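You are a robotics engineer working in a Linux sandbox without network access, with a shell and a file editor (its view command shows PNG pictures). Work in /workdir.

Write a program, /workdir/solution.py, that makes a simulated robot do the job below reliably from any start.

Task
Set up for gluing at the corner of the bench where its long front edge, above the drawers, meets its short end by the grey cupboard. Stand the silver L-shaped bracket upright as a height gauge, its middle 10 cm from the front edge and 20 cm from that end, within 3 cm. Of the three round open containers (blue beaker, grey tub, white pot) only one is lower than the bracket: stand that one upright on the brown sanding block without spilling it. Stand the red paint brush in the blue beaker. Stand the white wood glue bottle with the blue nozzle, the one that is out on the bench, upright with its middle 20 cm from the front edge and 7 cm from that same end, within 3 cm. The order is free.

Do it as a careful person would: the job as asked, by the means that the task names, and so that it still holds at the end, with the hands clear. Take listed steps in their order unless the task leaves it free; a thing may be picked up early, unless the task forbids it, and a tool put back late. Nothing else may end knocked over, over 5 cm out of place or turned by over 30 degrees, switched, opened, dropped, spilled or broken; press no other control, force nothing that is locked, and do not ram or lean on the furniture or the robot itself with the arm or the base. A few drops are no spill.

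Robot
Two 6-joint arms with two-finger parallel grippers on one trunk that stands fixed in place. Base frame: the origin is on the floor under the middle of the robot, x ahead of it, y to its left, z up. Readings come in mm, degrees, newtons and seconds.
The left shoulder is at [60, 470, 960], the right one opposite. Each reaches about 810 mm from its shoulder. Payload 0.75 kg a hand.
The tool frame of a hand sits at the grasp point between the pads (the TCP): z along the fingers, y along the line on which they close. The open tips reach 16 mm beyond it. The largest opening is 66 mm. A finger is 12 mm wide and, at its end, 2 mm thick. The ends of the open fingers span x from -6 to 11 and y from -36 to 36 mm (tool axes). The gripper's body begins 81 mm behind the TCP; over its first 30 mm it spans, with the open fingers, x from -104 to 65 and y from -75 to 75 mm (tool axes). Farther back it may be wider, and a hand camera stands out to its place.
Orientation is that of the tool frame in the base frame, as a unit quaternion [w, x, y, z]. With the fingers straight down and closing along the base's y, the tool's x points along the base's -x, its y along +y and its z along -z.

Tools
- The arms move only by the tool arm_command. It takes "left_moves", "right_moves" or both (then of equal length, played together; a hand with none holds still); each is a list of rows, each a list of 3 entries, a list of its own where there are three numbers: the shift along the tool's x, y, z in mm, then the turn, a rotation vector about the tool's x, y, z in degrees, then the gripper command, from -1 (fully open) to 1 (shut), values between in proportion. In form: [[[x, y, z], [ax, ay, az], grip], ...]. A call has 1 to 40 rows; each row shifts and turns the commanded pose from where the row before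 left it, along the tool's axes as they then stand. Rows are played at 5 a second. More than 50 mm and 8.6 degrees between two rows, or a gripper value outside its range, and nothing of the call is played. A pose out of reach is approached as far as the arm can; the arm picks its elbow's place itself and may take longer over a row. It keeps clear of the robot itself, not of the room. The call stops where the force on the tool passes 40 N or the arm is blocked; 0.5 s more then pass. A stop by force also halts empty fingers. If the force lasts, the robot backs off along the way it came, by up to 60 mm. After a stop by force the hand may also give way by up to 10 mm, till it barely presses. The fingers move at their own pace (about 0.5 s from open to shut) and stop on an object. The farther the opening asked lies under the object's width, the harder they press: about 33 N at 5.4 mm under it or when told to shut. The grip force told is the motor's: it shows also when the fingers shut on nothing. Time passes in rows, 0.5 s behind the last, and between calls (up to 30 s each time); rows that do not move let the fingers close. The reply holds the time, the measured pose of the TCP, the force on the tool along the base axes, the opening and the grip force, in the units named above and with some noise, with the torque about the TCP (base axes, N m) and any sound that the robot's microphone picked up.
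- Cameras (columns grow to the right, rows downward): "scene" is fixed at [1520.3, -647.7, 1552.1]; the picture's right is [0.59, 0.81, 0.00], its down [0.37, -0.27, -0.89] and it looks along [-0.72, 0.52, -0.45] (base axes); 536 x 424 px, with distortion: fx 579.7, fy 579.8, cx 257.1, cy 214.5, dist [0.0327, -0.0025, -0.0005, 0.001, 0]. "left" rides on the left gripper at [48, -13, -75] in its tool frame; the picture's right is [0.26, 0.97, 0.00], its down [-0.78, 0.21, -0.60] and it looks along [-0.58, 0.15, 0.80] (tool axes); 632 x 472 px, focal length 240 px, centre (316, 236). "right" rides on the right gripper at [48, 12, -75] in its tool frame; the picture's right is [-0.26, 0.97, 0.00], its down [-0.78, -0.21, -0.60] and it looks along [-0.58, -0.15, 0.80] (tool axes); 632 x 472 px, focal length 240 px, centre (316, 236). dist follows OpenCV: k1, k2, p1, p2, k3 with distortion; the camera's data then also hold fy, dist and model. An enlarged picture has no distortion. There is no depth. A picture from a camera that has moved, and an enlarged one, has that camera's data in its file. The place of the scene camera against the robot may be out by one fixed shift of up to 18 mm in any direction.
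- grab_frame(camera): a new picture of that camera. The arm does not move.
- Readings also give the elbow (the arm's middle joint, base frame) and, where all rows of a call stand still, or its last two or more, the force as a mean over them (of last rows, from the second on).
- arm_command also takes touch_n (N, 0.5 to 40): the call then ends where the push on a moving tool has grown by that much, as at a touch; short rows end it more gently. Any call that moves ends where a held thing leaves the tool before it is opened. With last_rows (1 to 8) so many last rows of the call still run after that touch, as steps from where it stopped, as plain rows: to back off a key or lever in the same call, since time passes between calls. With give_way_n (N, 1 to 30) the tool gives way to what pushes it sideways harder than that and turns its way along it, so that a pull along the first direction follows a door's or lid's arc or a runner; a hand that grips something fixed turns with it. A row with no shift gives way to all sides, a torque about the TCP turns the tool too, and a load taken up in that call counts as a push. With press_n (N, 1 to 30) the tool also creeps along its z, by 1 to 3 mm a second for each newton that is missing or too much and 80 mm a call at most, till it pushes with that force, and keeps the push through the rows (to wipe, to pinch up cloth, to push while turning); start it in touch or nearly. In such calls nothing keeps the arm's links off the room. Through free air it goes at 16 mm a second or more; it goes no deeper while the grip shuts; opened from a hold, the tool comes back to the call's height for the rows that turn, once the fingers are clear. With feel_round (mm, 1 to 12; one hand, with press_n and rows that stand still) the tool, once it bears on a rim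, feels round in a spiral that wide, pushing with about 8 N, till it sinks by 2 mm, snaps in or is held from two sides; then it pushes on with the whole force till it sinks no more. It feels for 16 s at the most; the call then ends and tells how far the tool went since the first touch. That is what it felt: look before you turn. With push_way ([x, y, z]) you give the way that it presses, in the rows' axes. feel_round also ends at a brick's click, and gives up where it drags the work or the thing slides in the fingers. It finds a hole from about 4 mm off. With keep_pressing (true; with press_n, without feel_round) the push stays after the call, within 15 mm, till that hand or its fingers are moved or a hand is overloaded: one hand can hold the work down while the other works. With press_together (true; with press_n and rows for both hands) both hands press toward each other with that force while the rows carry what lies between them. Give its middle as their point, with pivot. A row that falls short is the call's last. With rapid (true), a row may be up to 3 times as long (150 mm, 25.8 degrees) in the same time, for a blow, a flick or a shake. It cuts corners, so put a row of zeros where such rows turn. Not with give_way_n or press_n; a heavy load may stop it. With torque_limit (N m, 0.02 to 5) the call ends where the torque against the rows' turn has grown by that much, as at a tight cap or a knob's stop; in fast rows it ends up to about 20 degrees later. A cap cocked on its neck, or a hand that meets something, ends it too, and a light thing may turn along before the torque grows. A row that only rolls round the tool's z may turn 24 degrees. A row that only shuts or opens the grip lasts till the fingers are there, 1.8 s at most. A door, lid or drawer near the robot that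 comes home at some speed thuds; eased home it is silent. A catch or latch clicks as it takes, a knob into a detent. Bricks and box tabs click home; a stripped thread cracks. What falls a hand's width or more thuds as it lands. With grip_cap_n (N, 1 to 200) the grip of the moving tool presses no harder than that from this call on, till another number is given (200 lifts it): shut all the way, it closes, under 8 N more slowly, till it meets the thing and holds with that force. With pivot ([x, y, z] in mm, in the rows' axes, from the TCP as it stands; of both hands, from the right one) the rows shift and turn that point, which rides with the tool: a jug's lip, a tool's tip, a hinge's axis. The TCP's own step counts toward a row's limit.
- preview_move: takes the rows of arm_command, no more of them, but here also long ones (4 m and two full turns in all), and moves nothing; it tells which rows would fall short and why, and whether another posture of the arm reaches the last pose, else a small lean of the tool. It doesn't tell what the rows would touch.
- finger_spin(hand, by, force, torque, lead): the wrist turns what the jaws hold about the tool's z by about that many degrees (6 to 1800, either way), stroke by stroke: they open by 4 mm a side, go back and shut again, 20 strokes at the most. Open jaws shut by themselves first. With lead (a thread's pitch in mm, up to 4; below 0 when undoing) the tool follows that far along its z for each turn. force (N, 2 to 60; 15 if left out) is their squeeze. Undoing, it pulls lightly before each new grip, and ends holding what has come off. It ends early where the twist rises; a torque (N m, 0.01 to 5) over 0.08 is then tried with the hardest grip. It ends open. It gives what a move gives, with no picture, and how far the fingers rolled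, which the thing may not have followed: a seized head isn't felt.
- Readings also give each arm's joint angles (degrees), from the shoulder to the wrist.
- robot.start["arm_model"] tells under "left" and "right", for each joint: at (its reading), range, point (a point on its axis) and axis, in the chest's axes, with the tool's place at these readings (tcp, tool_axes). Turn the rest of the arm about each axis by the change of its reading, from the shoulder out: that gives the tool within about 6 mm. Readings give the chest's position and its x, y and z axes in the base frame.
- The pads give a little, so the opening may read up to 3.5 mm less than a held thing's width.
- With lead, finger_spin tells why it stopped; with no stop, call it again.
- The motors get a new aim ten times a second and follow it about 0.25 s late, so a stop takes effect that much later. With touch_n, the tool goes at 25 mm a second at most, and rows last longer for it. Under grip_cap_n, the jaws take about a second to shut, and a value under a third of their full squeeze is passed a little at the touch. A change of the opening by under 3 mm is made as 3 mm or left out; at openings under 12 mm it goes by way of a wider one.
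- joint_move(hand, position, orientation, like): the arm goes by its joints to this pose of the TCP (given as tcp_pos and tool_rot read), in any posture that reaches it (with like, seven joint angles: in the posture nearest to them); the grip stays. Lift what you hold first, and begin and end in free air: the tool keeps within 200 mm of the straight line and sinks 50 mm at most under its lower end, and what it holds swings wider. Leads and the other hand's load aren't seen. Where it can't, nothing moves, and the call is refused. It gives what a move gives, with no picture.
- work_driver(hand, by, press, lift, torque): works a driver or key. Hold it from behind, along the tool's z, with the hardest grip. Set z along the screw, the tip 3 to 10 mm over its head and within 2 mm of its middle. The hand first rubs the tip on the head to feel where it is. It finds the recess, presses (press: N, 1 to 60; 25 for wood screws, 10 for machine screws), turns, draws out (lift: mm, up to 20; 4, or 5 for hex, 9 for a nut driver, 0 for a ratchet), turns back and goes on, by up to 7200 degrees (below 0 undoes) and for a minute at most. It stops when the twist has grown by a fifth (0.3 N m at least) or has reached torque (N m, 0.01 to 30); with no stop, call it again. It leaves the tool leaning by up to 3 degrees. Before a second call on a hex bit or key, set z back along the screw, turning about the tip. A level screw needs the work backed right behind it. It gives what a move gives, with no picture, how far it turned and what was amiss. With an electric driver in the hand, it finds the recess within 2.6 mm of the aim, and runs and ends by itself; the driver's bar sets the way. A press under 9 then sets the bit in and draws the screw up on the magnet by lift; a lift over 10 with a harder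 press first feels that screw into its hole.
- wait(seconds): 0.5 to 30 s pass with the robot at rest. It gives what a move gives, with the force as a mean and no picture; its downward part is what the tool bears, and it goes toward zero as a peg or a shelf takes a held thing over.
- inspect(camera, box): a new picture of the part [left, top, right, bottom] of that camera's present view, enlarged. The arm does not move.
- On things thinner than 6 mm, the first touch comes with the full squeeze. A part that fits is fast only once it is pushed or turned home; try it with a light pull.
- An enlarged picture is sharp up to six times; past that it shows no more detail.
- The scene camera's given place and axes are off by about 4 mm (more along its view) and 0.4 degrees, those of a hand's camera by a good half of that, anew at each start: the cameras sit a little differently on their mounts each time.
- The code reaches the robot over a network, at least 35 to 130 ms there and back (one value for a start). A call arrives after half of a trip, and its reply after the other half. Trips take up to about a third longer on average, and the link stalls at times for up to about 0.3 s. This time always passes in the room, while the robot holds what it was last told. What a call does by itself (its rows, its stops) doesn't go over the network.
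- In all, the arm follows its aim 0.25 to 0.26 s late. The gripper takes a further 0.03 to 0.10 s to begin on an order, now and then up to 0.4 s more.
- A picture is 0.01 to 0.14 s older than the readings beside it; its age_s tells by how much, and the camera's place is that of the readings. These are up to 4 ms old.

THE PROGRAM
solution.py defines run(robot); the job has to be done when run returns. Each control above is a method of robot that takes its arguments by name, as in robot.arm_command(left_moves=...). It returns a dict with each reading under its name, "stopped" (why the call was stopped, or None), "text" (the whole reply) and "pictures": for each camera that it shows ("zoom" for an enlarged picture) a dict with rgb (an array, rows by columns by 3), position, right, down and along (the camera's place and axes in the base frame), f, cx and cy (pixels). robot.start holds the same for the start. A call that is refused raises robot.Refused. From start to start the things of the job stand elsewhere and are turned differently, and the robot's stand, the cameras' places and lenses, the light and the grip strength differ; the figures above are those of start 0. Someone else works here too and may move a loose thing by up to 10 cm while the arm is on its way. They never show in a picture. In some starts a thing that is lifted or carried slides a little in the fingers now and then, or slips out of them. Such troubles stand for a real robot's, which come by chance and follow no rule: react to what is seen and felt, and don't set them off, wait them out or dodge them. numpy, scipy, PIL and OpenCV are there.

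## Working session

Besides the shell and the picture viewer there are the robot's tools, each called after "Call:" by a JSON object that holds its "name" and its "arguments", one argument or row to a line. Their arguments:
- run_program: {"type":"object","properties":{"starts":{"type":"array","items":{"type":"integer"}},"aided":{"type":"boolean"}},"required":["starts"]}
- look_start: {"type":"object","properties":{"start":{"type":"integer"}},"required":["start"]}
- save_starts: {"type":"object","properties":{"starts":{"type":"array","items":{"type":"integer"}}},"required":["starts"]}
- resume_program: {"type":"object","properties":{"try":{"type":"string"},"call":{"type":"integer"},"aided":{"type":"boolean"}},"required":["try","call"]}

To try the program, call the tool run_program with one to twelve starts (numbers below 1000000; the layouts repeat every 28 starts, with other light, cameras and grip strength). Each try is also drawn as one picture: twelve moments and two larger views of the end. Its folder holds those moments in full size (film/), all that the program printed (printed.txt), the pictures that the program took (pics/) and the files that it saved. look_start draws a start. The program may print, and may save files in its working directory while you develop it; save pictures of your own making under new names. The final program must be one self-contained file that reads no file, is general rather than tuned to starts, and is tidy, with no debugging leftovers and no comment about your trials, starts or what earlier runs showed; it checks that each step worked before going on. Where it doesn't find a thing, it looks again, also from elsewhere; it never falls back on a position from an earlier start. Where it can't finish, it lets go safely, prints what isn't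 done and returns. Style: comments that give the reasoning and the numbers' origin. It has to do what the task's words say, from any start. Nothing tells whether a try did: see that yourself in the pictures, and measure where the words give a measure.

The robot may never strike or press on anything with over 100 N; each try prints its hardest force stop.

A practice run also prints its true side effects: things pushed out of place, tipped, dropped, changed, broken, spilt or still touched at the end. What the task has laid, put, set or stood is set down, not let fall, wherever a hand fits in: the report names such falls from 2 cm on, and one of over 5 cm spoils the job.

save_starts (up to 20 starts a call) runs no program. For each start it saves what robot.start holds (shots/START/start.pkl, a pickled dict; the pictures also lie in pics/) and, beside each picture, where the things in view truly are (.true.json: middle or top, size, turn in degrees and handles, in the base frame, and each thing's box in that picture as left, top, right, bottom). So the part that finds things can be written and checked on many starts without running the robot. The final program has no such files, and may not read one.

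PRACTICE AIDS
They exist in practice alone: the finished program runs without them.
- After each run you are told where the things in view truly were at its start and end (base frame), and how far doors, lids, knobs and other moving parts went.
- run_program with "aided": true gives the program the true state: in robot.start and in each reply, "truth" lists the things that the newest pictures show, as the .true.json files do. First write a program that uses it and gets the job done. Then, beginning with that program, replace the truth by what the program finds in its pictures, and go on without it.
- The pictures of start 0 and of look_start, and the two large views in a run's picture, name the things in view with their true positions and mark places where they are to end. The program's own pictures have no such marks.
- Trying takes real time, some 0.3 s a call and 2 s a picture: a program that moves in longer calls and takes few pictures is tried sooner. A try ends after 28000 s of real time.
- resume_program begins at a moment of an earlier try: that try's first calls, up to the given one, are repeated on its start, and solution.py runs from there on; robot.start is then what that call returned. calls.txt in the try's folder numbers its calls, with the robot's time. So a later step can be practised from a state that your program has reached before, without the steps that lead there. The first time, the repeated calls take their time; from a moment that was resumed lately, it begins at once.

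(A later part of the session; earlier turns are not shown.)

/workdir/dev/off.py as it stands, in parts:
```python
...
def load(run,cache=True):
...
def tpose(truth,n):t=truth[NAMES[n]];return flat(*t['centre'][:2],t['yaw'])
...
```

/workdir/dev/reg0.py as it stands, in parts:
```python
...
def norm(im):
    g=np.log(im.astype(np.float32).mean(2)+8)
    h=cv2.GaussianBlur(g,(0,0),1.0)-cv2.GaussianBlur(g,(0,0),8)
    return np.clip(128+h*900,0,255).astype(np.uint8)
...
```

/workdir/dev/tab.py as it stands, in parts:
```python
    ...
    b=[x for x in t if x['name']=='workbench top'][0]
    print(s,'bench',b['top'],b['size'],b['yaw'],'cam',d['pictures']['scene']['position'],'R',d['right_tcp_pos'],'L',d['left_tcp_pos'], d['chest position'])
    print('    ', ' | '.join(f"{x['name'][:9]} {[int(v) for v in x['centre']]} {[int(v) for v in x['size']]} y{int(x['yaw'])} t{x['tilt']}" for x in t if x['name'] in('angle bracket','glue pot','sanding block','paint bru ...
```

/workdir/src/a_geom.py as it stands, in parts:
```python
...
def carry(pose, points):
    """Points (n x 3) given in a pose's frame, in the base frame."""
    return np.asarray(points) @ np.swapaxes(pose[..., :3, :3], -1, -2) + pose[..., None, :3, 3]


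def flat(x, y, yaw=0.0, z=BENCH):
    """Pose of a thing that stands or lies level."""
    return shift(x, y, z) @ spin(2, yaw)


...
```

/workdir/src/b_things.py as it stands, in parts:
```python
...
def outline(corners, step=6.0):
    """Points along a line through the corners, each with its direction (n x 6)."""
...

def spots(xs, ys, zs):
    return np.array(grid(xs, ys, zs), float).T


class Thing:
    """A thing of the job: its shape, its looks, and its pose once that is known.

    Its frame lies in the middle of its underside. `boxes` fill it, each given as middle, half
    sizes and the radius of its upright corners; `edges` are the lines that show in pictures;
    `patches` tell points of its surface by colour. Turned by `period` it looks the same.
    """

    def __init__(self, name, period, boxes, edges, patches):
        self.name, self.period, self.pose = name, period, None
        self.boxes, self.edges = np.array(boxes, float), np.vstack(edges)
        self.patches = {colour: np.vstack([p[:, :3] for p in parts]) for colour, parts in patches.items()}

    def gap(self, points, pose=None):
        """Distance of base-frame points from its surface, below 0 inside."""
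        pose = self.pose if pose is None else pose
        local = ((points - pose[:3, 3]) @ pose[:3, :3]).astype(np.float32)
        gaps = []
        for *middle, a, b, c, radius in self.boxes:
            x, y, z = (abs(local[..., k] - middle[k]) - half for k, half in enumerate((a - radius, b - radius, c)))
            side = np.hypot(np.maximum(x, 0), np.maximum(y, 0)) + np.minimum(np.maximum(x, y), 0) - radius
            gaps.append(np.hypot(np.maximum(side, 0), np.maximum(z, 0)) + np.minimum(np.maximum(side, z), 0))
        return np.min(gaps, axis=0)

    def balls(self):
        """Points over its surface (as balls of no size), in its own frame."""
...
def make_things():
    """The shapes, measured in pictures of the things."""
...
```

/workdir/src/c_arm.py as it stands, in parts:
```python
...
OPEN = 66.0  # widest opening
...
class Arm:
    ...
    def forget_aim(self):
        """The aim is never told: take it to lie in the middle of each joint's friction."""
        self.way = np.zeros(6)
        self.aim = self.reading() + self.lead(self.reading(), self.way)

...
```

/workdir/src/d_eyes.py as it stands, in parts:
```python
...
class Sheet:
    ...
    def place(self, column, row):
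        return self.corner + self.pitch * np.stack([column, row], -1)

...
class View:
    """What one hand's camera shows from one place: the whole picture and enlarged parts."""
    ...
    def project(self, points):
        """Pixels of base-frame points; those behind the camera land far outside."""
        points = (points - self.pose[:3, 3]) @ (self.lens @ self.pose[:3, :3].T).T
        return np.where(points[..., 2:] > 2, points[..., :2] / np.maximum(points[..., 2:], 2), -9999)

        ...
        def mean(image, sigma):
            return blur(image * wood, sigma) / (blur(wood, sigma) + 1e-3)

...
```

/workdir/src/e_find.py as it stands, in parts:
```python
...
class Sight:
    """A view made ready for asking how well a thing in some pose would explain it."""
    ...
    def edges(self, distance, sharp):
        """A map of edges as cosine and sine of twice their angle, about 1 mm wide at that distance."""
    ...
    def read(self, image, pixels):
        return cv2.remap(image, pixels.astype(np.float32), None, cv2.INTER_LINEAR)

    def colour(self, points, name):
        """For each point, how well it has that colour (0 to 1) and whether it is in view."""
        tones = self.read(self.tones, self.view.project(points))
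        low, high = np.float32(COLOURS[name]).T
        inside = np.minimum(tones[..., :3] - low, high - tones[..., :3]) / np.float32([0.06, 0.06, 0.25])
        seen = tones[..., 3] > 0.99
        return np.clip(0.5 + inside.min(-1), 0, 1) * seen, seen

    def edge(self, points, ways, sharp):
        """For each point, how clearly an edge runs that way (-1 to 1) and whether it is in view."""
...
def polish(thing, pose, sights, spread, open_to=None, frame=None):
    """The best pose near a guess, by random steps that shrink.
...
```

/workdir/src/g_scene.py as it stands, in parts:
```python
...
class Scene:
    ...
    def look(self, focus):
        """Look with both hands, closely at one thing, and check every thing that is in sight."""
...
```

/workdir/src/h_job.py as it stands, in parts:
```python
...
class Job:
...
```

```bash
cd /workdir && cat dev/run_dev.py dev/fake.py dev/show.py build.sh; ls runs/011_start1; tail -60 runs/011_start1/log.txt
```

```text
import pickle,traceback,time
np.set_printoptions(suppress=True,linewidth=200)
LOG=open('log.txt','w')
class Rec:
    def __init__(s,robot):s.robot=robot;s.start=robot.start;s.Refused=robot.Refused;s.calls=[];s.truth={};s.clock=0
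    def __getattr__(s,name):
        def call(**k):
            r=getattr(s.robot,name)(**k);s.clock=r.get('clock',s.clock)
            s.calls.append((name,k,{a:b for a,b in r.items() if a!='pictures'}))
            if r.get('stopped'):log('STOP',r['stopped'],'|',r['text'][-300:])
            for t in r.get('truth') or ():
                if 'centre' in t:s.truth[t['name']]=t
            return r
        return call
REC=None
def log(*a):
    print(len(REC.calls),'%.0fs'%REC.clock,*a,file=LOG,flush=True)
def tell(job):
    for t in job.things.values():log('  ',t.name,None if t.pose is None else (t.pose[:3,3].round(),round(bearing(t.pose[:3,0])),t.pose[2,:3].round(2)))
LOOKS=[]
def hook(name):
    f=getattr(Scene,name)
    def g(self,arg,*a,**k):
        LOOKS.append(dict(kind=name,call=len(REC.calls),focus=getattr(arg,'name',None),bench=self.bench,poses={n:t.pose for n,t in self.things.items()},
            arms=[dict(error=a.error,wood=a.wood,held=a.held and a.held.name,grip=a.grip) for a in self.arms]))
        return f(self,arg,*a,**k)
    setattr(Scene,name,g)
hook('look');hook('find_all')
def run(robot):
    global REC
    REC=Rec(robot);job=Job(REC)
    try:
        job.survey();tell(job)
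        for name,step in job.steps().items():
            for k in range(3):
                log('STEP',name)
                try:step();break
                except Moved as e:
                    log('MOVED',e)
                    for a in job.arms:
                        if not a.held:a.slide(a.pose@shift(z=-40))
        tell(job)
    except Exception as e:
        log(traceback.format_exc());print(repr(e))
    pickle.dump(({a:b for a,b in robot.start.items() if a!='pictures'},REC.calls,LOOKS),open('calls.pkl','wb'))
# kinematic stand-in robot + truth scene: exercises the planning without the simulator
exec(open('/workdir/dev/off.py').read().split("if __name__")[0])
import traceback
VERB=os.environ.get('V')
def log(*a):
    if VERB:print(*a)
    if a[0] in('grip','place','handover','dip'):OUT.append('%s %s'%(a[0] if a[0]!='grip' else a[1][:3]+a[2][0],[x for x in a if isinstance(x,(float,np.floating))][0])+(' '+a[-1] if a[1]=='brush' else ' E' if a[1]=='bracket' and a[0]=='grip' and a[4]>40 else ''))
class Fake:
    def __init__(s,n):
        s.start=pickle.load(open(f'/workdir/shots/{n}/start.pkl','rb'));s.state=dict(s.start);s.state['stopped']=None;s.arms={}
    def arm_command(s,**k):
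        for side,arm in s.arms.items():
            if side+'_moves' in k:
                rows=k[side+'_moves'];q=arm.aim-arm.lead(arm.aim,arm.way);q=arm.aim-arm.lead(q,arm.way);s.state=dict(s.state);s.state['clock']+=.5+len(rows)/5
                s.state[side+'_joint angles']=np.insert(q,2,0);s.state[side+'_tcp_pos']=arm.chain.tool(q)[:3,3];s.state[side+'_grip_width']=max(arm.asked,15)
        return s.state
for n in map(int,sys.argv[1:]):
    OUT=[];r=Fake(n);job=Job(r);r.arms={a.side:a for a in job.arms};tr=start_truth(n);t0=time.time()
    c=np.array(tr['workbench top']['top'][:2]);job.scene.bench=flat(*c,-45)@shift(-900,-400)
    for t in job.things.values():t.pose=job.scene.bench@shift(319,218) if t.name=='tub' else tpose(tr,t.name)
    def look(f):
        for a in job.arms:
            if a.held:a.held.pose=a.pose@a.grip
    job.scene.look=look
    try:
        for a in job.arms[::-1]:job.rest(a)
        for name,step in job.steps().items():step()
    except Trouble as e:OUT.append('!! '+str(e))
    print(n,'%.0fs cpu %.0f'%(r.state['clock'],time.time()-t0),' | '.join(OUT),flush=True)
import re,sys
L=open(sys.argv[1]+'/log.txt').read().split('\n');out=[];cur=None;full=len(sys.argv)>2 and sys.argv[2]=='f'
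lo,hi=(int(sys.argv[3]),int(sys.argv[4])) if len(sys.argv)>4 else (0,1e9)
for l in L:
    n=re.match(r'(\d+) ',l)
    if n and not lo<=int(n[1])<=hi:continue
    m=re.match(r'(\d+) \S+\s+fit (\w+) \[(.*?)\] \[(.*?)\]',l)
    if m:
        e,c=map(float,m[3].split());k=min(map(float,m[4].split()))
        if not full and ((e+.15)*(c+.05)>.3 or k<.5):continue
        s='%s %.2f/%.2f(%.1f)'%(m[2][:3],e,c,k)
    else:
        if 'array(' in l and not full or re.match(r'\s+[~^]',l):continue
        s=re.sub(r'\d+\.\d{3,}',lambda m:'%.1f'%float(m[0]),re.sub(r'\s+',' ',re.sub(r'^\d+ \d+s','',l)))[:150].replace('focus moved by','mv').replace('[ ','[').replace(' ]',']').replace('-0.,','0,').replace('-0. ','0 ').replace('. ',' ')
    if n and cur==n[1] or 'settle' in out[-1][-16:] if out else 0:out[-1]+=' '+s
    else:out.append((n[1]+' ' if n else '')+s)
    cur=n[1] if n else None
print('\n'.join(out))
cd /workdir; cat src/*.py dev/run_dev.py > solution.py
calls.pkl
calls.txt
film
film.png
log.txt
pics
printed.txt
solution.py
98 141s    fit brush [0.9 1. ] [0.8  0.97]
98 141s    fit pot [0. 0.] [0. 0.]
100 145s   down [1.3 0.9 1.1] [5.7, -4.2, 4.5]
106 149s    fit beaker [0.64 0.98] [1.34 1.08]
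106 149s    fit block [0.69 0.92] [0.91 0.94]
106 149s    fit bottle [0.13 0.84] [1.   0.83]
106 149s    fit tub [0.86 0.88] [1.   1.55]
106 149s    fit brush [0.76 0.97] [1.25 1.47]
106 149s    fit pot [0.36 0.06] [0.24 0.42]
106 149s    fit bracket [0.48 0.79] [2. 2.]
106 149s    focus moved by [-1.   0.   0.   0.  -0.   1.1]
106 149s STEP pot
106 149s grip pot left 2.3 66.0 [  25.   27.  104.   64.   47. -110.] [[1.0, -0.0, 0.0], [-0.0, -0.73, 6.58], [0.0, -0.68, 19.14]] at -0 side 0 pitch -0
108 155s   settle 70.0 2.7423972159196826
112 155s    fit beaker [0.82 0.89] [1.  1.1]
112 155s    fit block [0.7  0.89] [0.93 1.06]
112 155s    fit bottle [0.26 0.92] [1.   0.87]
112 155s    fit tub [0.88 0.94] [1. 1.]
112 155s    fit brush [0.77 0.94] [1.45 1.67]
112 155s    fit pot [0.59 0.62] [2. 2.]
112 155s    focus moved by [-0.7 -1.6  0.   0.   0.   0. ]
112 155s    fit bracket [0.42 0.83] [1.57 1.43]
114 159s   settle 28 0.4686645934984377
118 159s    fit beaker [0.83 0.89] [1.   0.92]
118 159s    fit block [0.69 0.94] [0.91 1.  ]
118 159s    fit bottle [0.27 0.92] [1.   0.83]
118 159s    fit tub [0.89 0.94] [1. 1.]
118 159s    fit brush [0.6  0.61] [1.4  1.58]
118 159s    fit pot [0.52 0.44] [1.92 2.  ]
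118 159s    focus moved by [-1.9  1.7  0.   0.   0.   0. ]
118 159s    fit bracket [0.45 0.9 ] [1.34 1.29]
119 162s   settle 0 1.3398008841223905
123 162s    fit beaker [0.81 0.98] [1.   0.79]
123 162s    fit block [0.69 0.95] [0.91 0.97]
123 162s    fit bottle [0.26 0.92] [1.   0.83]
123 162s    fit tub [0.9  0.93] [1. 1.]
123 162s    fit brush [0.53 0.74] [1.33 1.5 ]
123 162s    fit pot [0.4  0.43] [1.82 2.  ]
123 162s    focus moved by [-0.7 -0.2  0.   0.   0.   0. ]
123 162s    fit bracket [0.35 0.83] [1.13 1.  ]
124 164s   closed 58.8 18.9 [-0.4 -0.1  0.1  0.3 -0.1  0.3]
130 167s    fit pot [0.53 0.46] [1.53 2.  ]
130 167s    in hand [-2.4 -1.7  3.3 -4.9 -1.2  0. ] gap -16.6517391204834
130 167s    fit beaker [0.81 0.89] [1.   1.03]
130 167s    fit block [0.69 0.93] [0.91 1.03]
130 167s    fit bottle [0.24 0.91] [1.   0.83]
130 167s    fit tub [0.89 0.94] [1. 1.]
130 167s    fit brush [0.62 0.69] [1.13 1.35]
130 167s    fit bracket [0.46 0.85] [1. 1.]
130 167s Traceback (most recent call last):
  File "solution.py", line 1296, in run
    try:step();break
        ~~~~^^
  File "solution.py", line 1252, in <lambda>
    "pot": lambda: self.move(things["pot"], self.on_block),
                   ~~~~~~~~~^^^^^^^^^^^^^^^^^^^^^^^^^^^^^^
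  File "solution.py", line 1150, in move
    raise Trouble(f"no room to stand the {thing.name}")
<run_path>.Trouble: no room to stand the pot
```

View /workdir/start0/pics/000_scene.png

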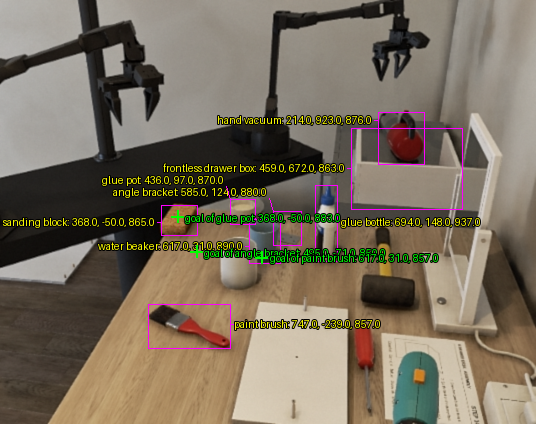

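```bash
cd /workdir && cat dev/off.py; sed -n 105,135p runs/011_start1/calls.txt | cut -c1-200; ls runs/011_start1/pics | tail -20; cat runs/011_start1/printed.txt
```

```text
# offline replay of a survey
import sys,pickle,time,glob,os
for f in sorted(glob.glob('/workdir/src/*.py')): exec(compile(open(f).read(),f,'exec'))
np.set_printoptions(suppress=True,linewidth=200,precision=2)
START=pickle.load(open('/workdir/shots/0/start.pkl','rb'))
class FakeRobot: start=START
def start_truth(n):
    import json;out={}
    for f in glob.glob(f'/workdir/shots/{n}/pics/*.true.json'):
        d=json.load(open(f));d=d['things'] if isinstance(d,dict) and 'things' in d else d
        out.update({t['name']:t for t in d})
    return out
def load(run,cache=True):
    log,truth=pickle.load(open(run+'/survey.pkl','rb'))
    truth={**start_truth(int(run.split('start')[-1])%28),**truth}
    c=np.array(truth['workbench top']['top' if 'top' in truth['workbench top'] else 'centre'][:2]);U=np.array([1,1])/2**.5;V=np.array([1,-1])/2**.5
    truth['corner']=c-400*U-900*V;truth['glue tub']=dict(centre=[*(truth['corner']+218*U+319*V),893],yaw=0,size=[76,76,85])
    link=Link(FakeRobot);link.state=dict(START);link.state.update(log[0][1])
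    arms=[Arm(link,s) for s in('left','right')];eyes=Eyes(link,arms);views=[]
    for side,state,pics in log:
        link.state=state;v=View(arms[side=='right'],pics)
        views.append(v)
    if cache and os.path.exists(run+'/cal.pkl'):
        errs,owns,woods,eyes.wood=pickle.load(open(run+'/cal.pkl','rb'))
        for a,e in zip(arms,errs):a.error=e
        for v,o,w in zip(views,owns,woods):v.own=o;v.wood=w;v.locate()
        eyes.survey=list(views);eyes.views=list(views)
    else:
        t=time.process_time();ag=eyes.calibrate(views);print(run,'cpu',round(time.process_time()-t,1),len(eyes.wood))
        pickle.dump(([a.error for a in arms],[v.own for v in views],[v.wood for v in views],eyes.wood),open(run+'/cal.pkl','wb'))
    for a in arms:a.wood=np.median([v.wood for v in views if v.arm is a],0)
    return eyes,views,truth
NAMES=dict(beaker='water beaker',block='sanding block',bottle='glue bottle',tub='glue tub',brush='paint brush',pot='glue pot',bracket='angle bracket')
def tpose(truth,n):t=truth[NAMES[n]];return flat(*t['centre'][:2],t['yaw'])
if __name__=='__main__':
    for r in sys.argv[1:]:load(r,False)
105 149.8 s grab_frame
106 149.9 s inspect
107 152.1 s arm_command
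108 154.6 s arm_command
109 154.7 s grab_frame
110 154.9 s inspect
111 155.0 s grab_frame
112 155.2 s inspect
113 157.7 s arm_command
114 158.6 s arm_command
115 158.7 s grab_frame
116 158.8 s inspect
117 159.0 s grab_frame
118 159.1 s inspect
119 161.8 s arm_command
120 161.9 s grab_frame
121 162.1 s inspect
122 162.2 s grab_frame
123 162.4 s inspect
124 164.1 s arm_command
125 165.9 s arm_command
126 166.7 s arm_command
127 166.8 s grab_frame
128 166.9 s inspect
129 167.1 s grab_frame
130 167.3 s inspect
134_right.json
134_right.png
135_zoom.json
135_zoom.png
137_left.json
137_left.png
138_zoom.json
138_zoom.png
139_right.json
139_right.png
140_zoom.json
140_zoom.png
145_left.json
145_left.png
146_zoom.json
146_zoom.png
147_right.json
147_right.png
148_zoom.json
148_zoom.png
Trouble('no room to stand the pot')
```

```bash
cd /workdir && ls runs/011_start1/pics | grep png | tr '\n' ' '; echo; head -20 runs/011_start1/calls.txt; cat runs/011_start1/pics/148_zoom.json; python3 -c "
import pickle
s,c,L=pickle.load(open('runs/011_start1/calls.pkl','rb'))
print(len(c),len(L));print([(i+1,n) for i,(n,k,r) in enumerate(c) if n!='arm_command'][-12:]); print(c[-1][2]); print(c[-1][1])"
```

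```text
000_left.png 000_right.png 000_scene.png 005_left.png 006_zoom.png 007_zoom.png 008_zoom.png 010_left.png 011_zoom.png 012_zoom.png 013_zoom.png 016_left.png 017_zoom.png 018_zoom.png 019_zoom.png 021_left.png 022_zoom.png 023_zoom.png 024_zoom.png 028_left.png 029_zoom.png 030_zoom.png 031_zoom.png 034_left.png 035_zoom.png 036_zoom.png 037_zoom.png 039_left.png 040_zoom.png 041_zoom.png 042_zoom.png 047_right.png 048_zoom.png 049_zoom.png 050_zoom.png 053_right.png 054_zoom.png 055_zoom.png 056_zoom.png 058_right.png 059_zoom.png 061_zoom.png 062_zoom.png 065_right.png 066_zoom.png 067_zoom.png 068_zoom.png 070_right.png 071_zoom.png 072_zoom.png 073_zoom.png 080_left.png 081_zoom.png 082_right.png 083_zoom.png 090_left.png 091_zoom.png 092_right.png 093_zoom.png 095_left.png 096_zoom.png 097_right.png 098_zoom.png 103_left.png 104_zoom.png 105_right.png 106_zoom.png 110_left.png 111_zoom.png 112_right.png 113_zoom.png 119_left.png 120_zoom.png 121_right.png 122_zoom.png 126_left.png 127_zoom.png 128_right.png 129_zoom.png 132_left.png 133_zoom.png 134_right.png 135_zoom.png 137_left.png 138_zoom.png 139_right.png 140_zoom.png 145_left.png 146_zoom.png 147_right.png 148_zoom.png 
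1 6.9 s arm_command
2 15.2 s arm_command
3 15.3 s grab_frame
4 15.5 s inspect
5 15.6 s inspect
6 15.7 s inspect
7 18.6 s arm_command
8 18.7 s grab_frame
9 18.8 s inspect
10 18.9 s inspect
11 19.1 s inspect
12 24.4 s arm_command
13 24.5 s grab_frame
14 24.6 s inspect
15 24.7 s inspect
16 24.9 s inspect
17 26.8 s arm_command
18 26.9 s grab_frame
19 27.0 s inspect
20 27.2 s inspect
{"position": [584.1, -387.0, 1194.3], "right": [0.4869, -0.4961, -0.7189], "down": [-0.7739, -0.6266, -0.0919], "along": [-0.4049, 0.6011, -0.689], "f": 480.0, "cx": 420.0, "cy": 410.0, "age_s": 0.133}130 11
[(115, 'grab_frame'), (116, 'inspect'), (117, 'grab_frame'), (118, 'inspect'), (120, 'grab_frame'), (121, 'inspect'), (122, 'grab_frame'), (123, 'inspect'), (127, 'grab_frame'), (128, 'inspect'), (129, 'grab_frame'), (130, 'inspect')]
{'stopped': None, 'text': '2.00 times; it has an f, cx and cy of its own', '2.00 times; it has an f, cx and cy of its own': '', 'truth': [{'name': 'angle bracket', 'centre': [462.0, -34.0, 880.0], 'size': [60.0, 40.0, 60.0], 'yaw': -164.0, 'tilt': 0, 'foot_top_z': [850.0, 910.0]}, {'name': 'glue pot', 'centre': [434.0, 138.0, 890.0], 'size': [66.0, 64.0, 40.0], 'yaw': 49.0, 'tilt': 0, 'foot_top_z': [870.0, 911.0]}, {'name': 'sanding block', 'centre': [307.0, 48.0, 865.0], 'size': [110.0, 62.0, 30.0], 'yaw': 58.0, 'tilt': 0, 'foot_top_z': [850.0, 880.0]}, {'name': 'paint brush', 'centre': [577.0, -170.0, 857.0], 'size': [176.0, 41.0, 13.0], 'yaw': 170.0, 'tilt': 0, 'foot_top_z': [850.0, 863.0], 'handles': [[628.0, -179.0, 856.0]]}, {'name': 'water beaker', 'centre': [614.0, 89.0, 890.0], 'size': [68.0, 66.0, 80.0], 'yaw': 25.0, 'tilt': 0, 'foot_top_z': [850.0, 930.0]}, {'name': 'glue bottle', 'centre': [605.0, 217.0, 937.0], 'size': [66.0, 42.0, 175.0], 'yaw': 65.0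, 'tilt': 0, 'foot_top_z': [850.0, 1025.0]}, {'name': 'glue tub', 'centre': [629.0, -35.0, 893.0], 'size': [76.0, 75.0, 85.0], 'yaw': -135.0, 'tilt': 0, 'foot_top_z': [850.0, 935.0]}, {'name': 'drawer box right wheel', 'centre': [416.0, 506.0, 842.0], 'moves': 'turns', 'axis': [-0.71, -0.71, 0.0], 'pivot': [420.0, 511.0, 842.0], 'now': 0.0, 'shut_open': [0.0, 360.0]}, {'name': 'cam bolt', 'centre': [805.0, 0.0, 874.0], 'size': [6.0, 6.0, 43.0], 'yaw': -44.0, 'tilt': 0, 'foot_top_z': [852.0, 895.0]}, {'name': 'rubber mallet', 'centre': [776.0, 252.0, 879.0], 'size': [319.0, 101.0, 58.0], 'yaw': -45.0, 'tilt': 0, 'foot_top_z': [850.0, 908.0], 'handles': [[705.0, 323.0, 865.0]]}]}
{'camera': 'right', 'box': [106, 31, 422, 267]}
```

```bash
cd /workdir && cat > dev/rp.py <<'EOF'
# offline replay of the looks of a dev run
import sys,pickle,time,glob,os,json
for f in sorted(glob.glob('/workdir/src/*.py')): exec(compile(open(f).read(),f,'exec'))
np.set_printoptions(suppress=True,linewidth=200,precision=2)
QUIET=[False]
def log(*a):
    if not QUIET[0]:print(*a)
NAMES=dict(beaker='water beaker',block='sanding block',bottle='glue bottle',tub='glue tub',brush='paint brush',pot='glue pot',bracket='angle bracket')
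class Run:
    def __init__(s,run):
        s.run=run=run if os.path.exists(run) else '/workdir/runs/'+run
        s.start,s.calls,s.looks=pickle.load(open(run+'/calls.pkl','rb'))
        files=sorted((f for f in glob.glob(run+'/pics/*.png') if not os.path.basename(f).startswith('000_')),key=lambda f:int(os.path.basename(f).split('_')[0]))
        idx=[i for i,c in enumerate(s.calls) if c[0] in('grab_frame','inspect')]
        s.file=dict(zip(idx,files[-len(idx):]));s.Refused=Exception
    def pic(s,i):
        f=s.file[i];d=json.load(open(f[:-3]+'json'));d['rgb']=cv2.imread(f)[...,::-1].copy();return d
    def state(s,call):
        return next((c[2] for c in s.calls[:call][::-1] if 'left_tcp_pos' in c[2]),s.start)
    def truth(s,call):
        out={}
        for c in s.calls[:call]:
            for t in c[2].get('truth') or ():out[t['name']]=t
        return out
    def grab_frame(s,camera):
        assert s.calls[s.at][0]=='grab_frame',s.at;s.at+=1;return {'pictures':{camera:s.pic(s.at-1)}}
    def inspect(s,camera,box):
        if s.calls[s.at][0]!='inspect':return {'pictures':{'zoom':s.pic(s.at-1)}}
        s.at+=1;return {'pictures':{'zoom':s.pic(s.at-1)}}
    def job(s,k):
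        L=s.looks[k];job=Job(s);job.link.state=s.state(L['call']);s.at=L['call'];job.scene.bench=L['bench']
        for n,p in L['poses'].items():job.things[n].pose=p
        for a,d in zip(job.arms,L['arms']):
            a.error,a.wood,a.grip=d['error'],d['wood'],d['grip'];a.held=job.things.get(d['held']);a.forget_aim()
            a.opened=d.get('opened',OPEN)
            if a.held:a.held.pose=a.pose@a.grip
        return job
    def view(s,job,i):
        """the view whose grab_frame is call index i"""
        arm=job.arms[s.calls[i][1]['camera']=='right'];keep=job.link.state;job.link.state=s.state(i);pics=[s.pic(i)];j=i+1
        while j<len(s.calls) and s.calls[j][0]=='inspect':pics.append(s.pic(j));j+=1
        v=View(arm,pics);v.other_arm=job.arms[arm is job.arms[0]].balls();job.link.state=keep;return v
    def views(s,job,k):
        L=s.looks[k];out=[]
        if L['kind']=='look':
            i=L['call']
            while i<len(s.calls) and s.calls[i][0] in('grab_frame','inspect') and len(out)<2:
                if s.calls[i][0]=='grab_frame':out.append(s.view(job,i))
                i+=1
        else:
            lo=s.looks[k-1]['call']+4 if k else 0
            out=[s.view(job,i) for i in range(lo,L['call']) if s.calls[i][0]=='grab_frame']
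        return out
    def list(s):
        for k,L in enumerate(s.looks):print(k,L['kind'],L['call'],L['focus'],[a['held'] for a in L['arms']])
def draw(view,things,at=None,size=420,out=420):
    im=view.image[...,:3].copy();z=out/size
    c=view.project(at) if at is not None else np.array(im.shape[1::-1])/2
    M=np.array([[z,0,out/2-z*c[0]],[0,z,out/2-z*c[1]]]);im=cv2.warpAffine(im,M,(out,out),flags=cv2.INTER_AREA if z<1 else cv2.INTER_LINEAR)
    for t,pose,col in things:
        for p in view.project(carry(pose,t.edges[:,:3])):cv2.circle(im,tuple((M@[*p,1]).round().astype(int).tolist()),1,col,-1)
    return im
def save(ims,name,cols=4):
    while len(ims)%cols and len(ims)>cols:ims.append(ims[0]*0)
    cv2.imwrite('/workdir/'+name,np.vstack([np.hstack(ims[i:i+cols]) for i in range(0,len(ims),cols)])[...,::-1])
def span(view,at,mm):return int(view.lens[0,0]*mm/np.linalg.norm(view.pose[:3,3]-at))
if __name__=='__main__' and len(sys.argv)>1 and sys.argv[0].endswith('rp.py'):
    r=Run(sys.argv[1])
    if len(sys.argv)==2:r.list()
    else:
        ims=[]
        for k in map(int,sys.argv[2:]):
            job=r.job(k);views=r.views(job,k);f=job.things[r.looks[k]['focus']];held=[a.held for a in job.arms if a.held];before={t:t.pose for t in job.things.values() if t.pose is not None};r.at=r.looks[k]['call']
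            try:job.scene.look(f)
            except Trouble as e:print('!!',e)
            at=carry(before[f],f.balls()[:,:3]).mean(0)
            for v in views:ims.append(draw(v,[(t,p,(255,0,0)) for t,p in before.items()]+[(t,t.pose,(0,255,0)) for t in {f,*held} if t.pose is not None],at,min(1100,span(v,at,190))))
        save(ims,'o.png')
EOF
export OMP_NUM_THREADS=1 OPENBLAS_NUM_THREADS=1; python3 dev/rp.py 011_start1; python3 dev/rp.py 011_start1 7 8 9 10 | grep -E "pot|hand|focus"
```

```text
0 find_all 63 None [None, None]
1 look 67 bracket [None, None]
2 look 76 bracket [None, None]
3 look 81 bracket [None, None]
4 look 88 bracket ['bracket', None]
5 look 94 bracket ['bracket', None]
6 look 102 bracket [None, None]
7 look 108 pot [None, None]
8 look 114 pot [None, None]
9 look 119 pot [None, None]
10 look 126 pot ['pot', None]
   fit pot [0.59 0.62] [2. 2.]
   focus moved by [-0.7 -1.6  0.   0.   0.   0. ]
   fit pot [0.52 0.44] [1.92 2.  ]
   focus moved by [-1.9  1.7  0.   0.   0.   0. ]
   fit pot [0.4  0.43] [1.82 2.  ]
   focus moved by [-0.7 -0.2  0.   0.   0.   0. ]
   fit pot [0.53 0.46] [1.53 2.  ]
   in hand [-2.4 -1.7  3.3 -4.9 -1.2  0. ] gap -16.6517391204834
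```

View /workdir/o.png

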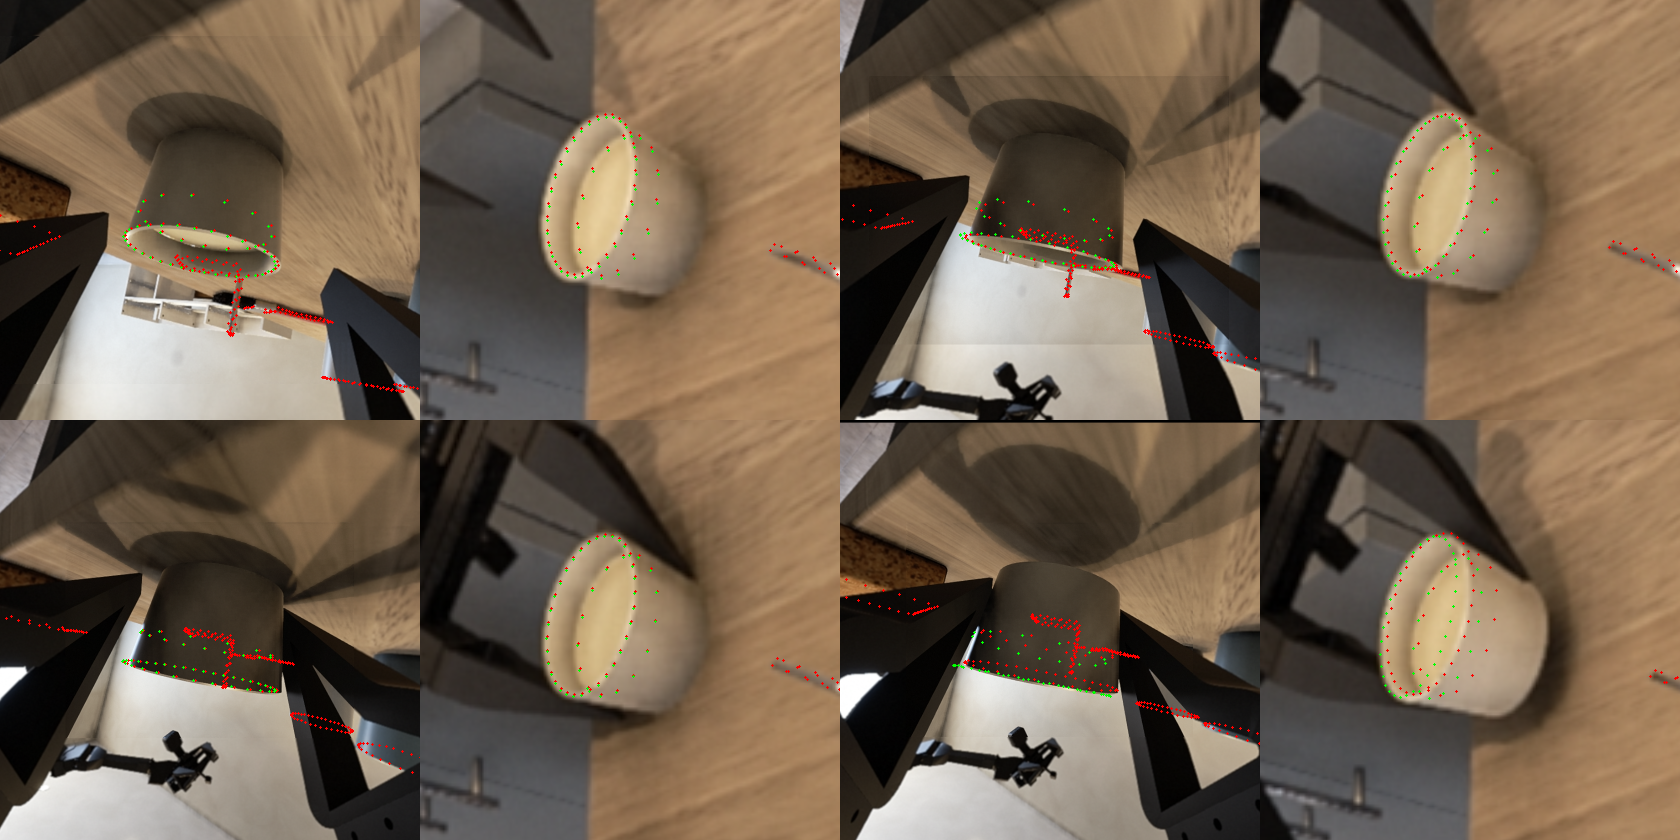

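```bash
cd /workdir && export OMP_NUM_THREADS=1 OPENBLAS_NUM_THREADS=1; cat > dev/t1.py <<'EOF'
exec(open('/workdir/dev/rp.py').read().split("if __name__")[0])
r=Run('011_start1');job=r.job(1);views=r.views(job,0);ims=[]
for n in('pot','beaker','bottle'):
    t=job.things[n];at=carry(t.pose,t.balls()[:,:3]).mean(0)
    vs=[v for v in views if (abs(v.project(at)-(632,472))<(500,350)).all()]
    vs.sort(key=lambda v:(v.pose[2,3]-at[2])/np.linalg.norm(v.pose[:3,3]-at)+np.linalg.norm(v.pose[:3,3]-at)/500)
    for v in vs[:4]:ims.append(draw(v,[(t,t.pose,(255,0,0))],at,span(v,at,220 if n=='bottle' else 130),400))
save(ims,'o.png')
EOF
python3 dev/t1.py
```

```text
(no output)
```

View /workdir/o.png

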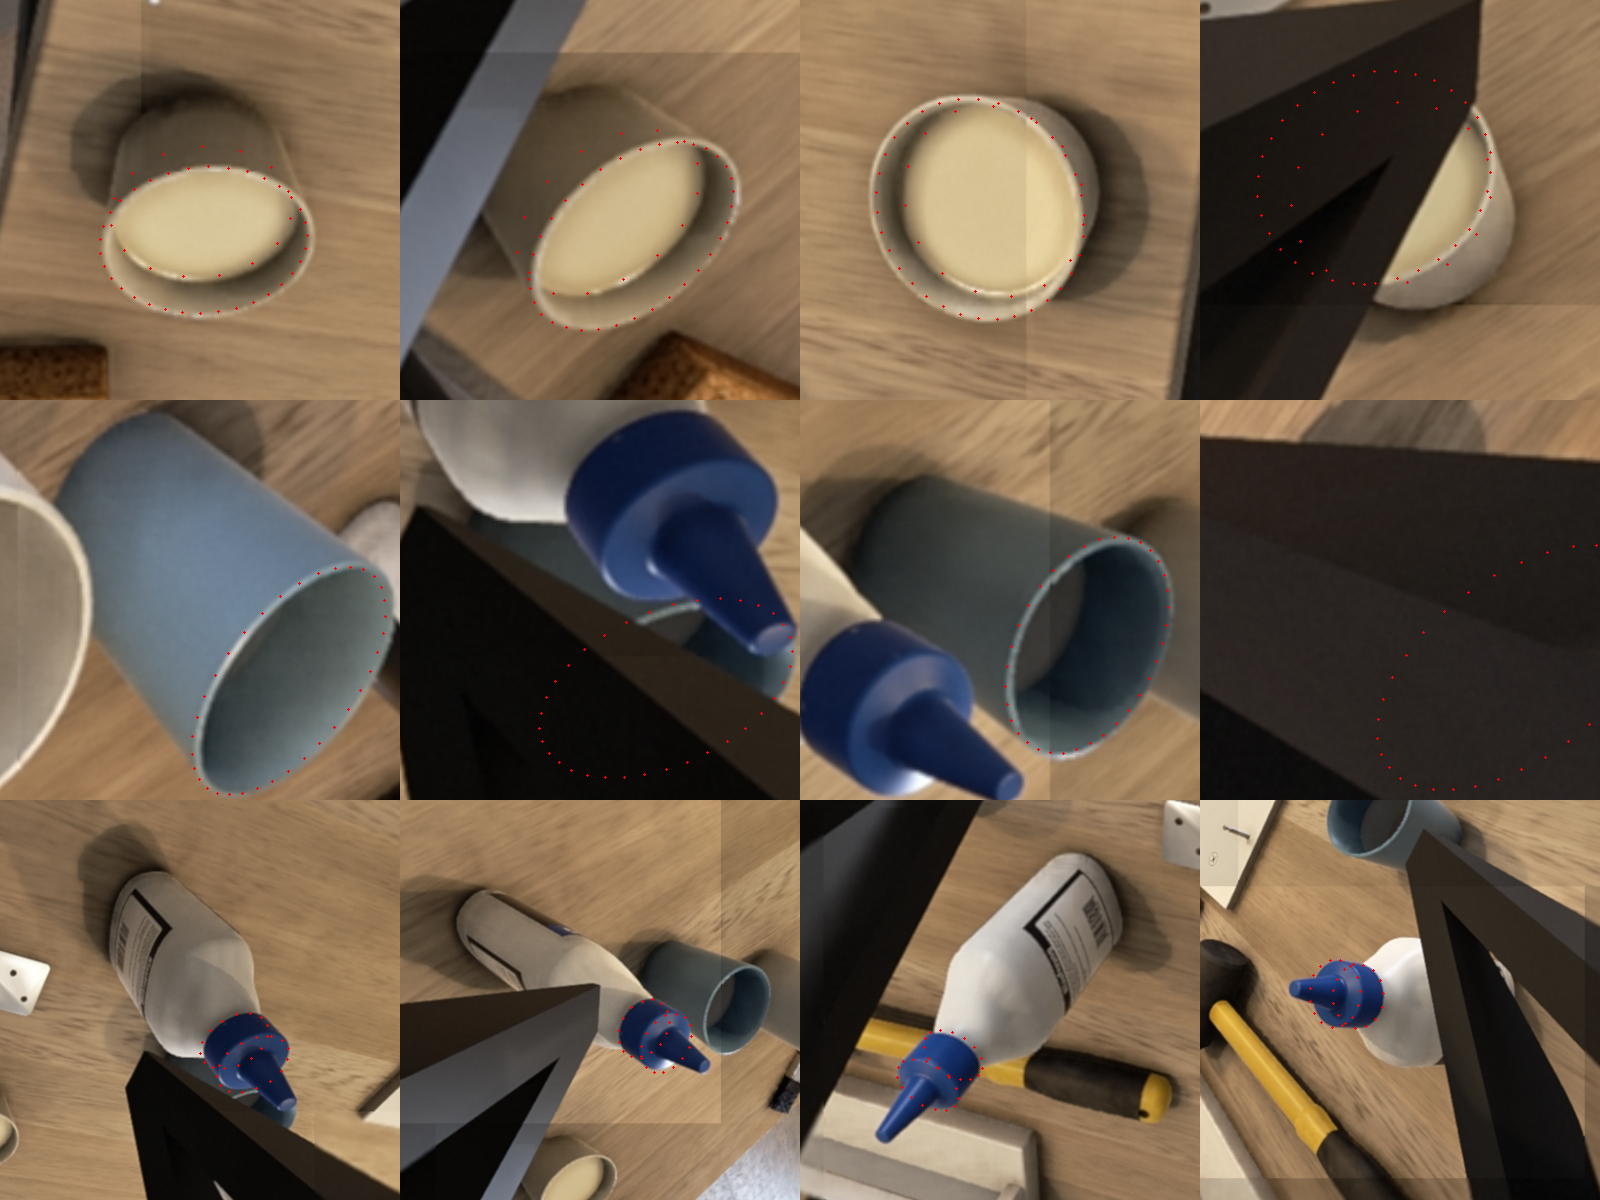

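```bash
cd /workdir && python3 - <<'EOF'
import re
p='src/b_things.py';s=open(p).read()
s=s.replace('''def spots(xs''','''def flanks(eye, r0, z0, r1, z1, squash=1.0):
    """What an eye sees of the outline of a piece of cone: down one side, round the foot, up the other."""
    x, y = eye[0], eye[1] / squash
    cosine = (r0 + (r1 - r0) * (eye[2] - z0) / (z1 - z0)) / np.hypot(x, y)
    if abs(cosine) > 0.95:
        return np.zeros((0, 6))
    angles = np.arctan2(y, x) + np.linspace(-1, 1, 25) * np.arccos(cosine)
    way = np.c_[np.cos(angles), squash * np.sin(angles), np.zeros(25)]
    foot, head = r0 * way + (0, 0, z0), r1 * way + (0, 0, z1)
    return outline(np.vstack([head[0], foot, head[-1]]), (z1 - z0 + 2 * r0) / 12)


def spots(xs''')
s=s.replace('''    `patches` tell points of its surface by colour. Turned by `period` it looks the same.
    """

    def __init__(self, name, period, boxes, edges, patches):
        self.name, self.period, self.pose = name, period, None
''','''    `patches` tell points of its surface by colour; `cones` are round parts, whose outline
    depends on the eye's place. Turned by `period` it looks the same.
    """

    def __init__(self, name, period, boxes, edges, patches, cones=()):
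        self.name, self.period, self.cones, self.pose = name, period, cones, None
''')
s=s.replace('''    def gap(self''','''    def marks(self, eye=None):
        """Its edges and then its patches; with an eye in its frame, the round parts' outlines too."""
        sides = [flanks(eye, *cone) for cone in self.cones if eye is not None]
        return [np.vstack([self.edges, *sides]), *self.patches.values()]

    def gap(self''')
open(p,'w').write(s)
EOF
cat > dev/t2.py <<'EOF'
exec(open('/workdir/dev/off.py').read().split("if __name__")[0])
def log(*a):pass
data=[]
for run in sorted(glob.glob('/workdir/runs/009*'))[:8]:
    eyes,views,truth=load(run);S=[Sight(v) for v in views];T={t.name:t for t in make_things()};P={}
    for n in('pot','beaker','bottle','tub'):
        p=flat(*truth['glue tub']['centre'][:2]) if n=='tub' else tpose(truth,n)
        p=polish(T[n],p,S,np.array([5,5,0,0,0,0.]));P[n]=polish(T[n],p,S,np.array([1,1,0,0,0,0.]))
    G={'pot':[(r0,z0,r1,38) for r0 in np.arange(25,31.) for z0 in(0,1.5,3) for r1 in(31,32,33)],
       'beaker':[(r0,z0,r1,78) for r0 in np.arange(25,33.) for z0 in(0,2) for r1 in(32,33,34)],
       'tub':[(r0,z0,r1,80) for r0 in np.arange(33,40.) for z0 in(0,3) for r1 in(36,37,38)],
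       'cap':[(r,z0,r,149) for r in(13,13.5,14,14.5,15,15.5) for z0 in range(128,138)],
       'noz':[(r,z0,r1,174) for r in(5,6,7,8) for z0 in (151,153,155) for r1 in(2,2.5,3,4)],
       'body':[(r,z0,r1,95,q/r) for r in(31,32,33,34,35) for z0 in (0,2,4) for r1 in(r,) for q in(19,20,21,22,23)]}
    out={}
    for g,cs in G.items():
        p=P.get(g,P['bottle']);sc=[]
        for c in cs:
            t=k=0
            for s in S:
                e=flanks(carry(np.linalg.inv(p),[s.eye])[0],*c)
                if len(e):v,seen=s.edge(carry(p[None],e[:,:3]),(e[:,3:]@p[:3,:3].T)[None],True);t+=v.sum();k+=seen.sum()
            sc.append(t/(k+1))
        out[g]=sc
    data.append(out)
for g,cs in G.items():
    m=np.mean([d[g] for d in data],0);print(g,[(np.round(cs[k],2).tolist(),round(m[k],2)) for k in np.argsort(-m)[:4]])
EOF
export OMP_NUM_THREADS=1 OPENBLAS_NUM_THREADS=1; time python3 dev/t2.py | sed 's/np.float[0-9]*//g'
```

```text
pot [([28.0, 3.0, 33.0, 38.0], (0.68)), ([28.0, 1.5, 33.0, 38.0], (0.68)), ([28.0, 1.5, 32.0, 38.0], (0.68)), ([28.0, 3.0, 32.0, 38.0], (0.68))]
beaker [([28.0, 0.0, 33.0, 78.0], (0.58)), ([28.0, 0.0, 32.0, 78.0], (0.58)), ([27.0, 0.0, 33.0, 78.0], (0.57)), ([27.0, 0.0, 34.0, 78.0], (0.56))]
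tub [([39.0, 3.0, 38.0, 80.0], (0.51)), ([38.0, 3.0, 38.0, 80.0], (0.5)), ([39.0, 0.0, 38.0, 80.0], (0.49)), ([39.0, 3.0, 37.0, 80.0], (0.48))]
cap [([14.5, 134.0, 14.5, 149.0], (0.61)), ([14, 133, 14, 149], (0.6)), ([14, 134, 14, 149], (0.6)), ([14.5, 133.0, 14.5, 149.0], (0.58))]
noz [([7, 151, 3, 174], (0.44)), ([7.0, 151.0, 2.5, 174.0], (0.42)), ([7, 151, 4, 174], (0.42)), ([7, 151, 2, 174], (0.4))]
body [([34.0, 4.0, 34.0, 95.0, 0.65], (0.64)), ([34.0, 4.0, 34.0, 95.0, 0.62], (0.63)), ([33.0, 4.0, 33.0, 95.0, 0.67], (0.62)), ([34.0, 2.0, 34.0, 95.0, 0.62], (0.62))]
real	0m17.708s
user	0m17.166s
sys	0m0.953s
```

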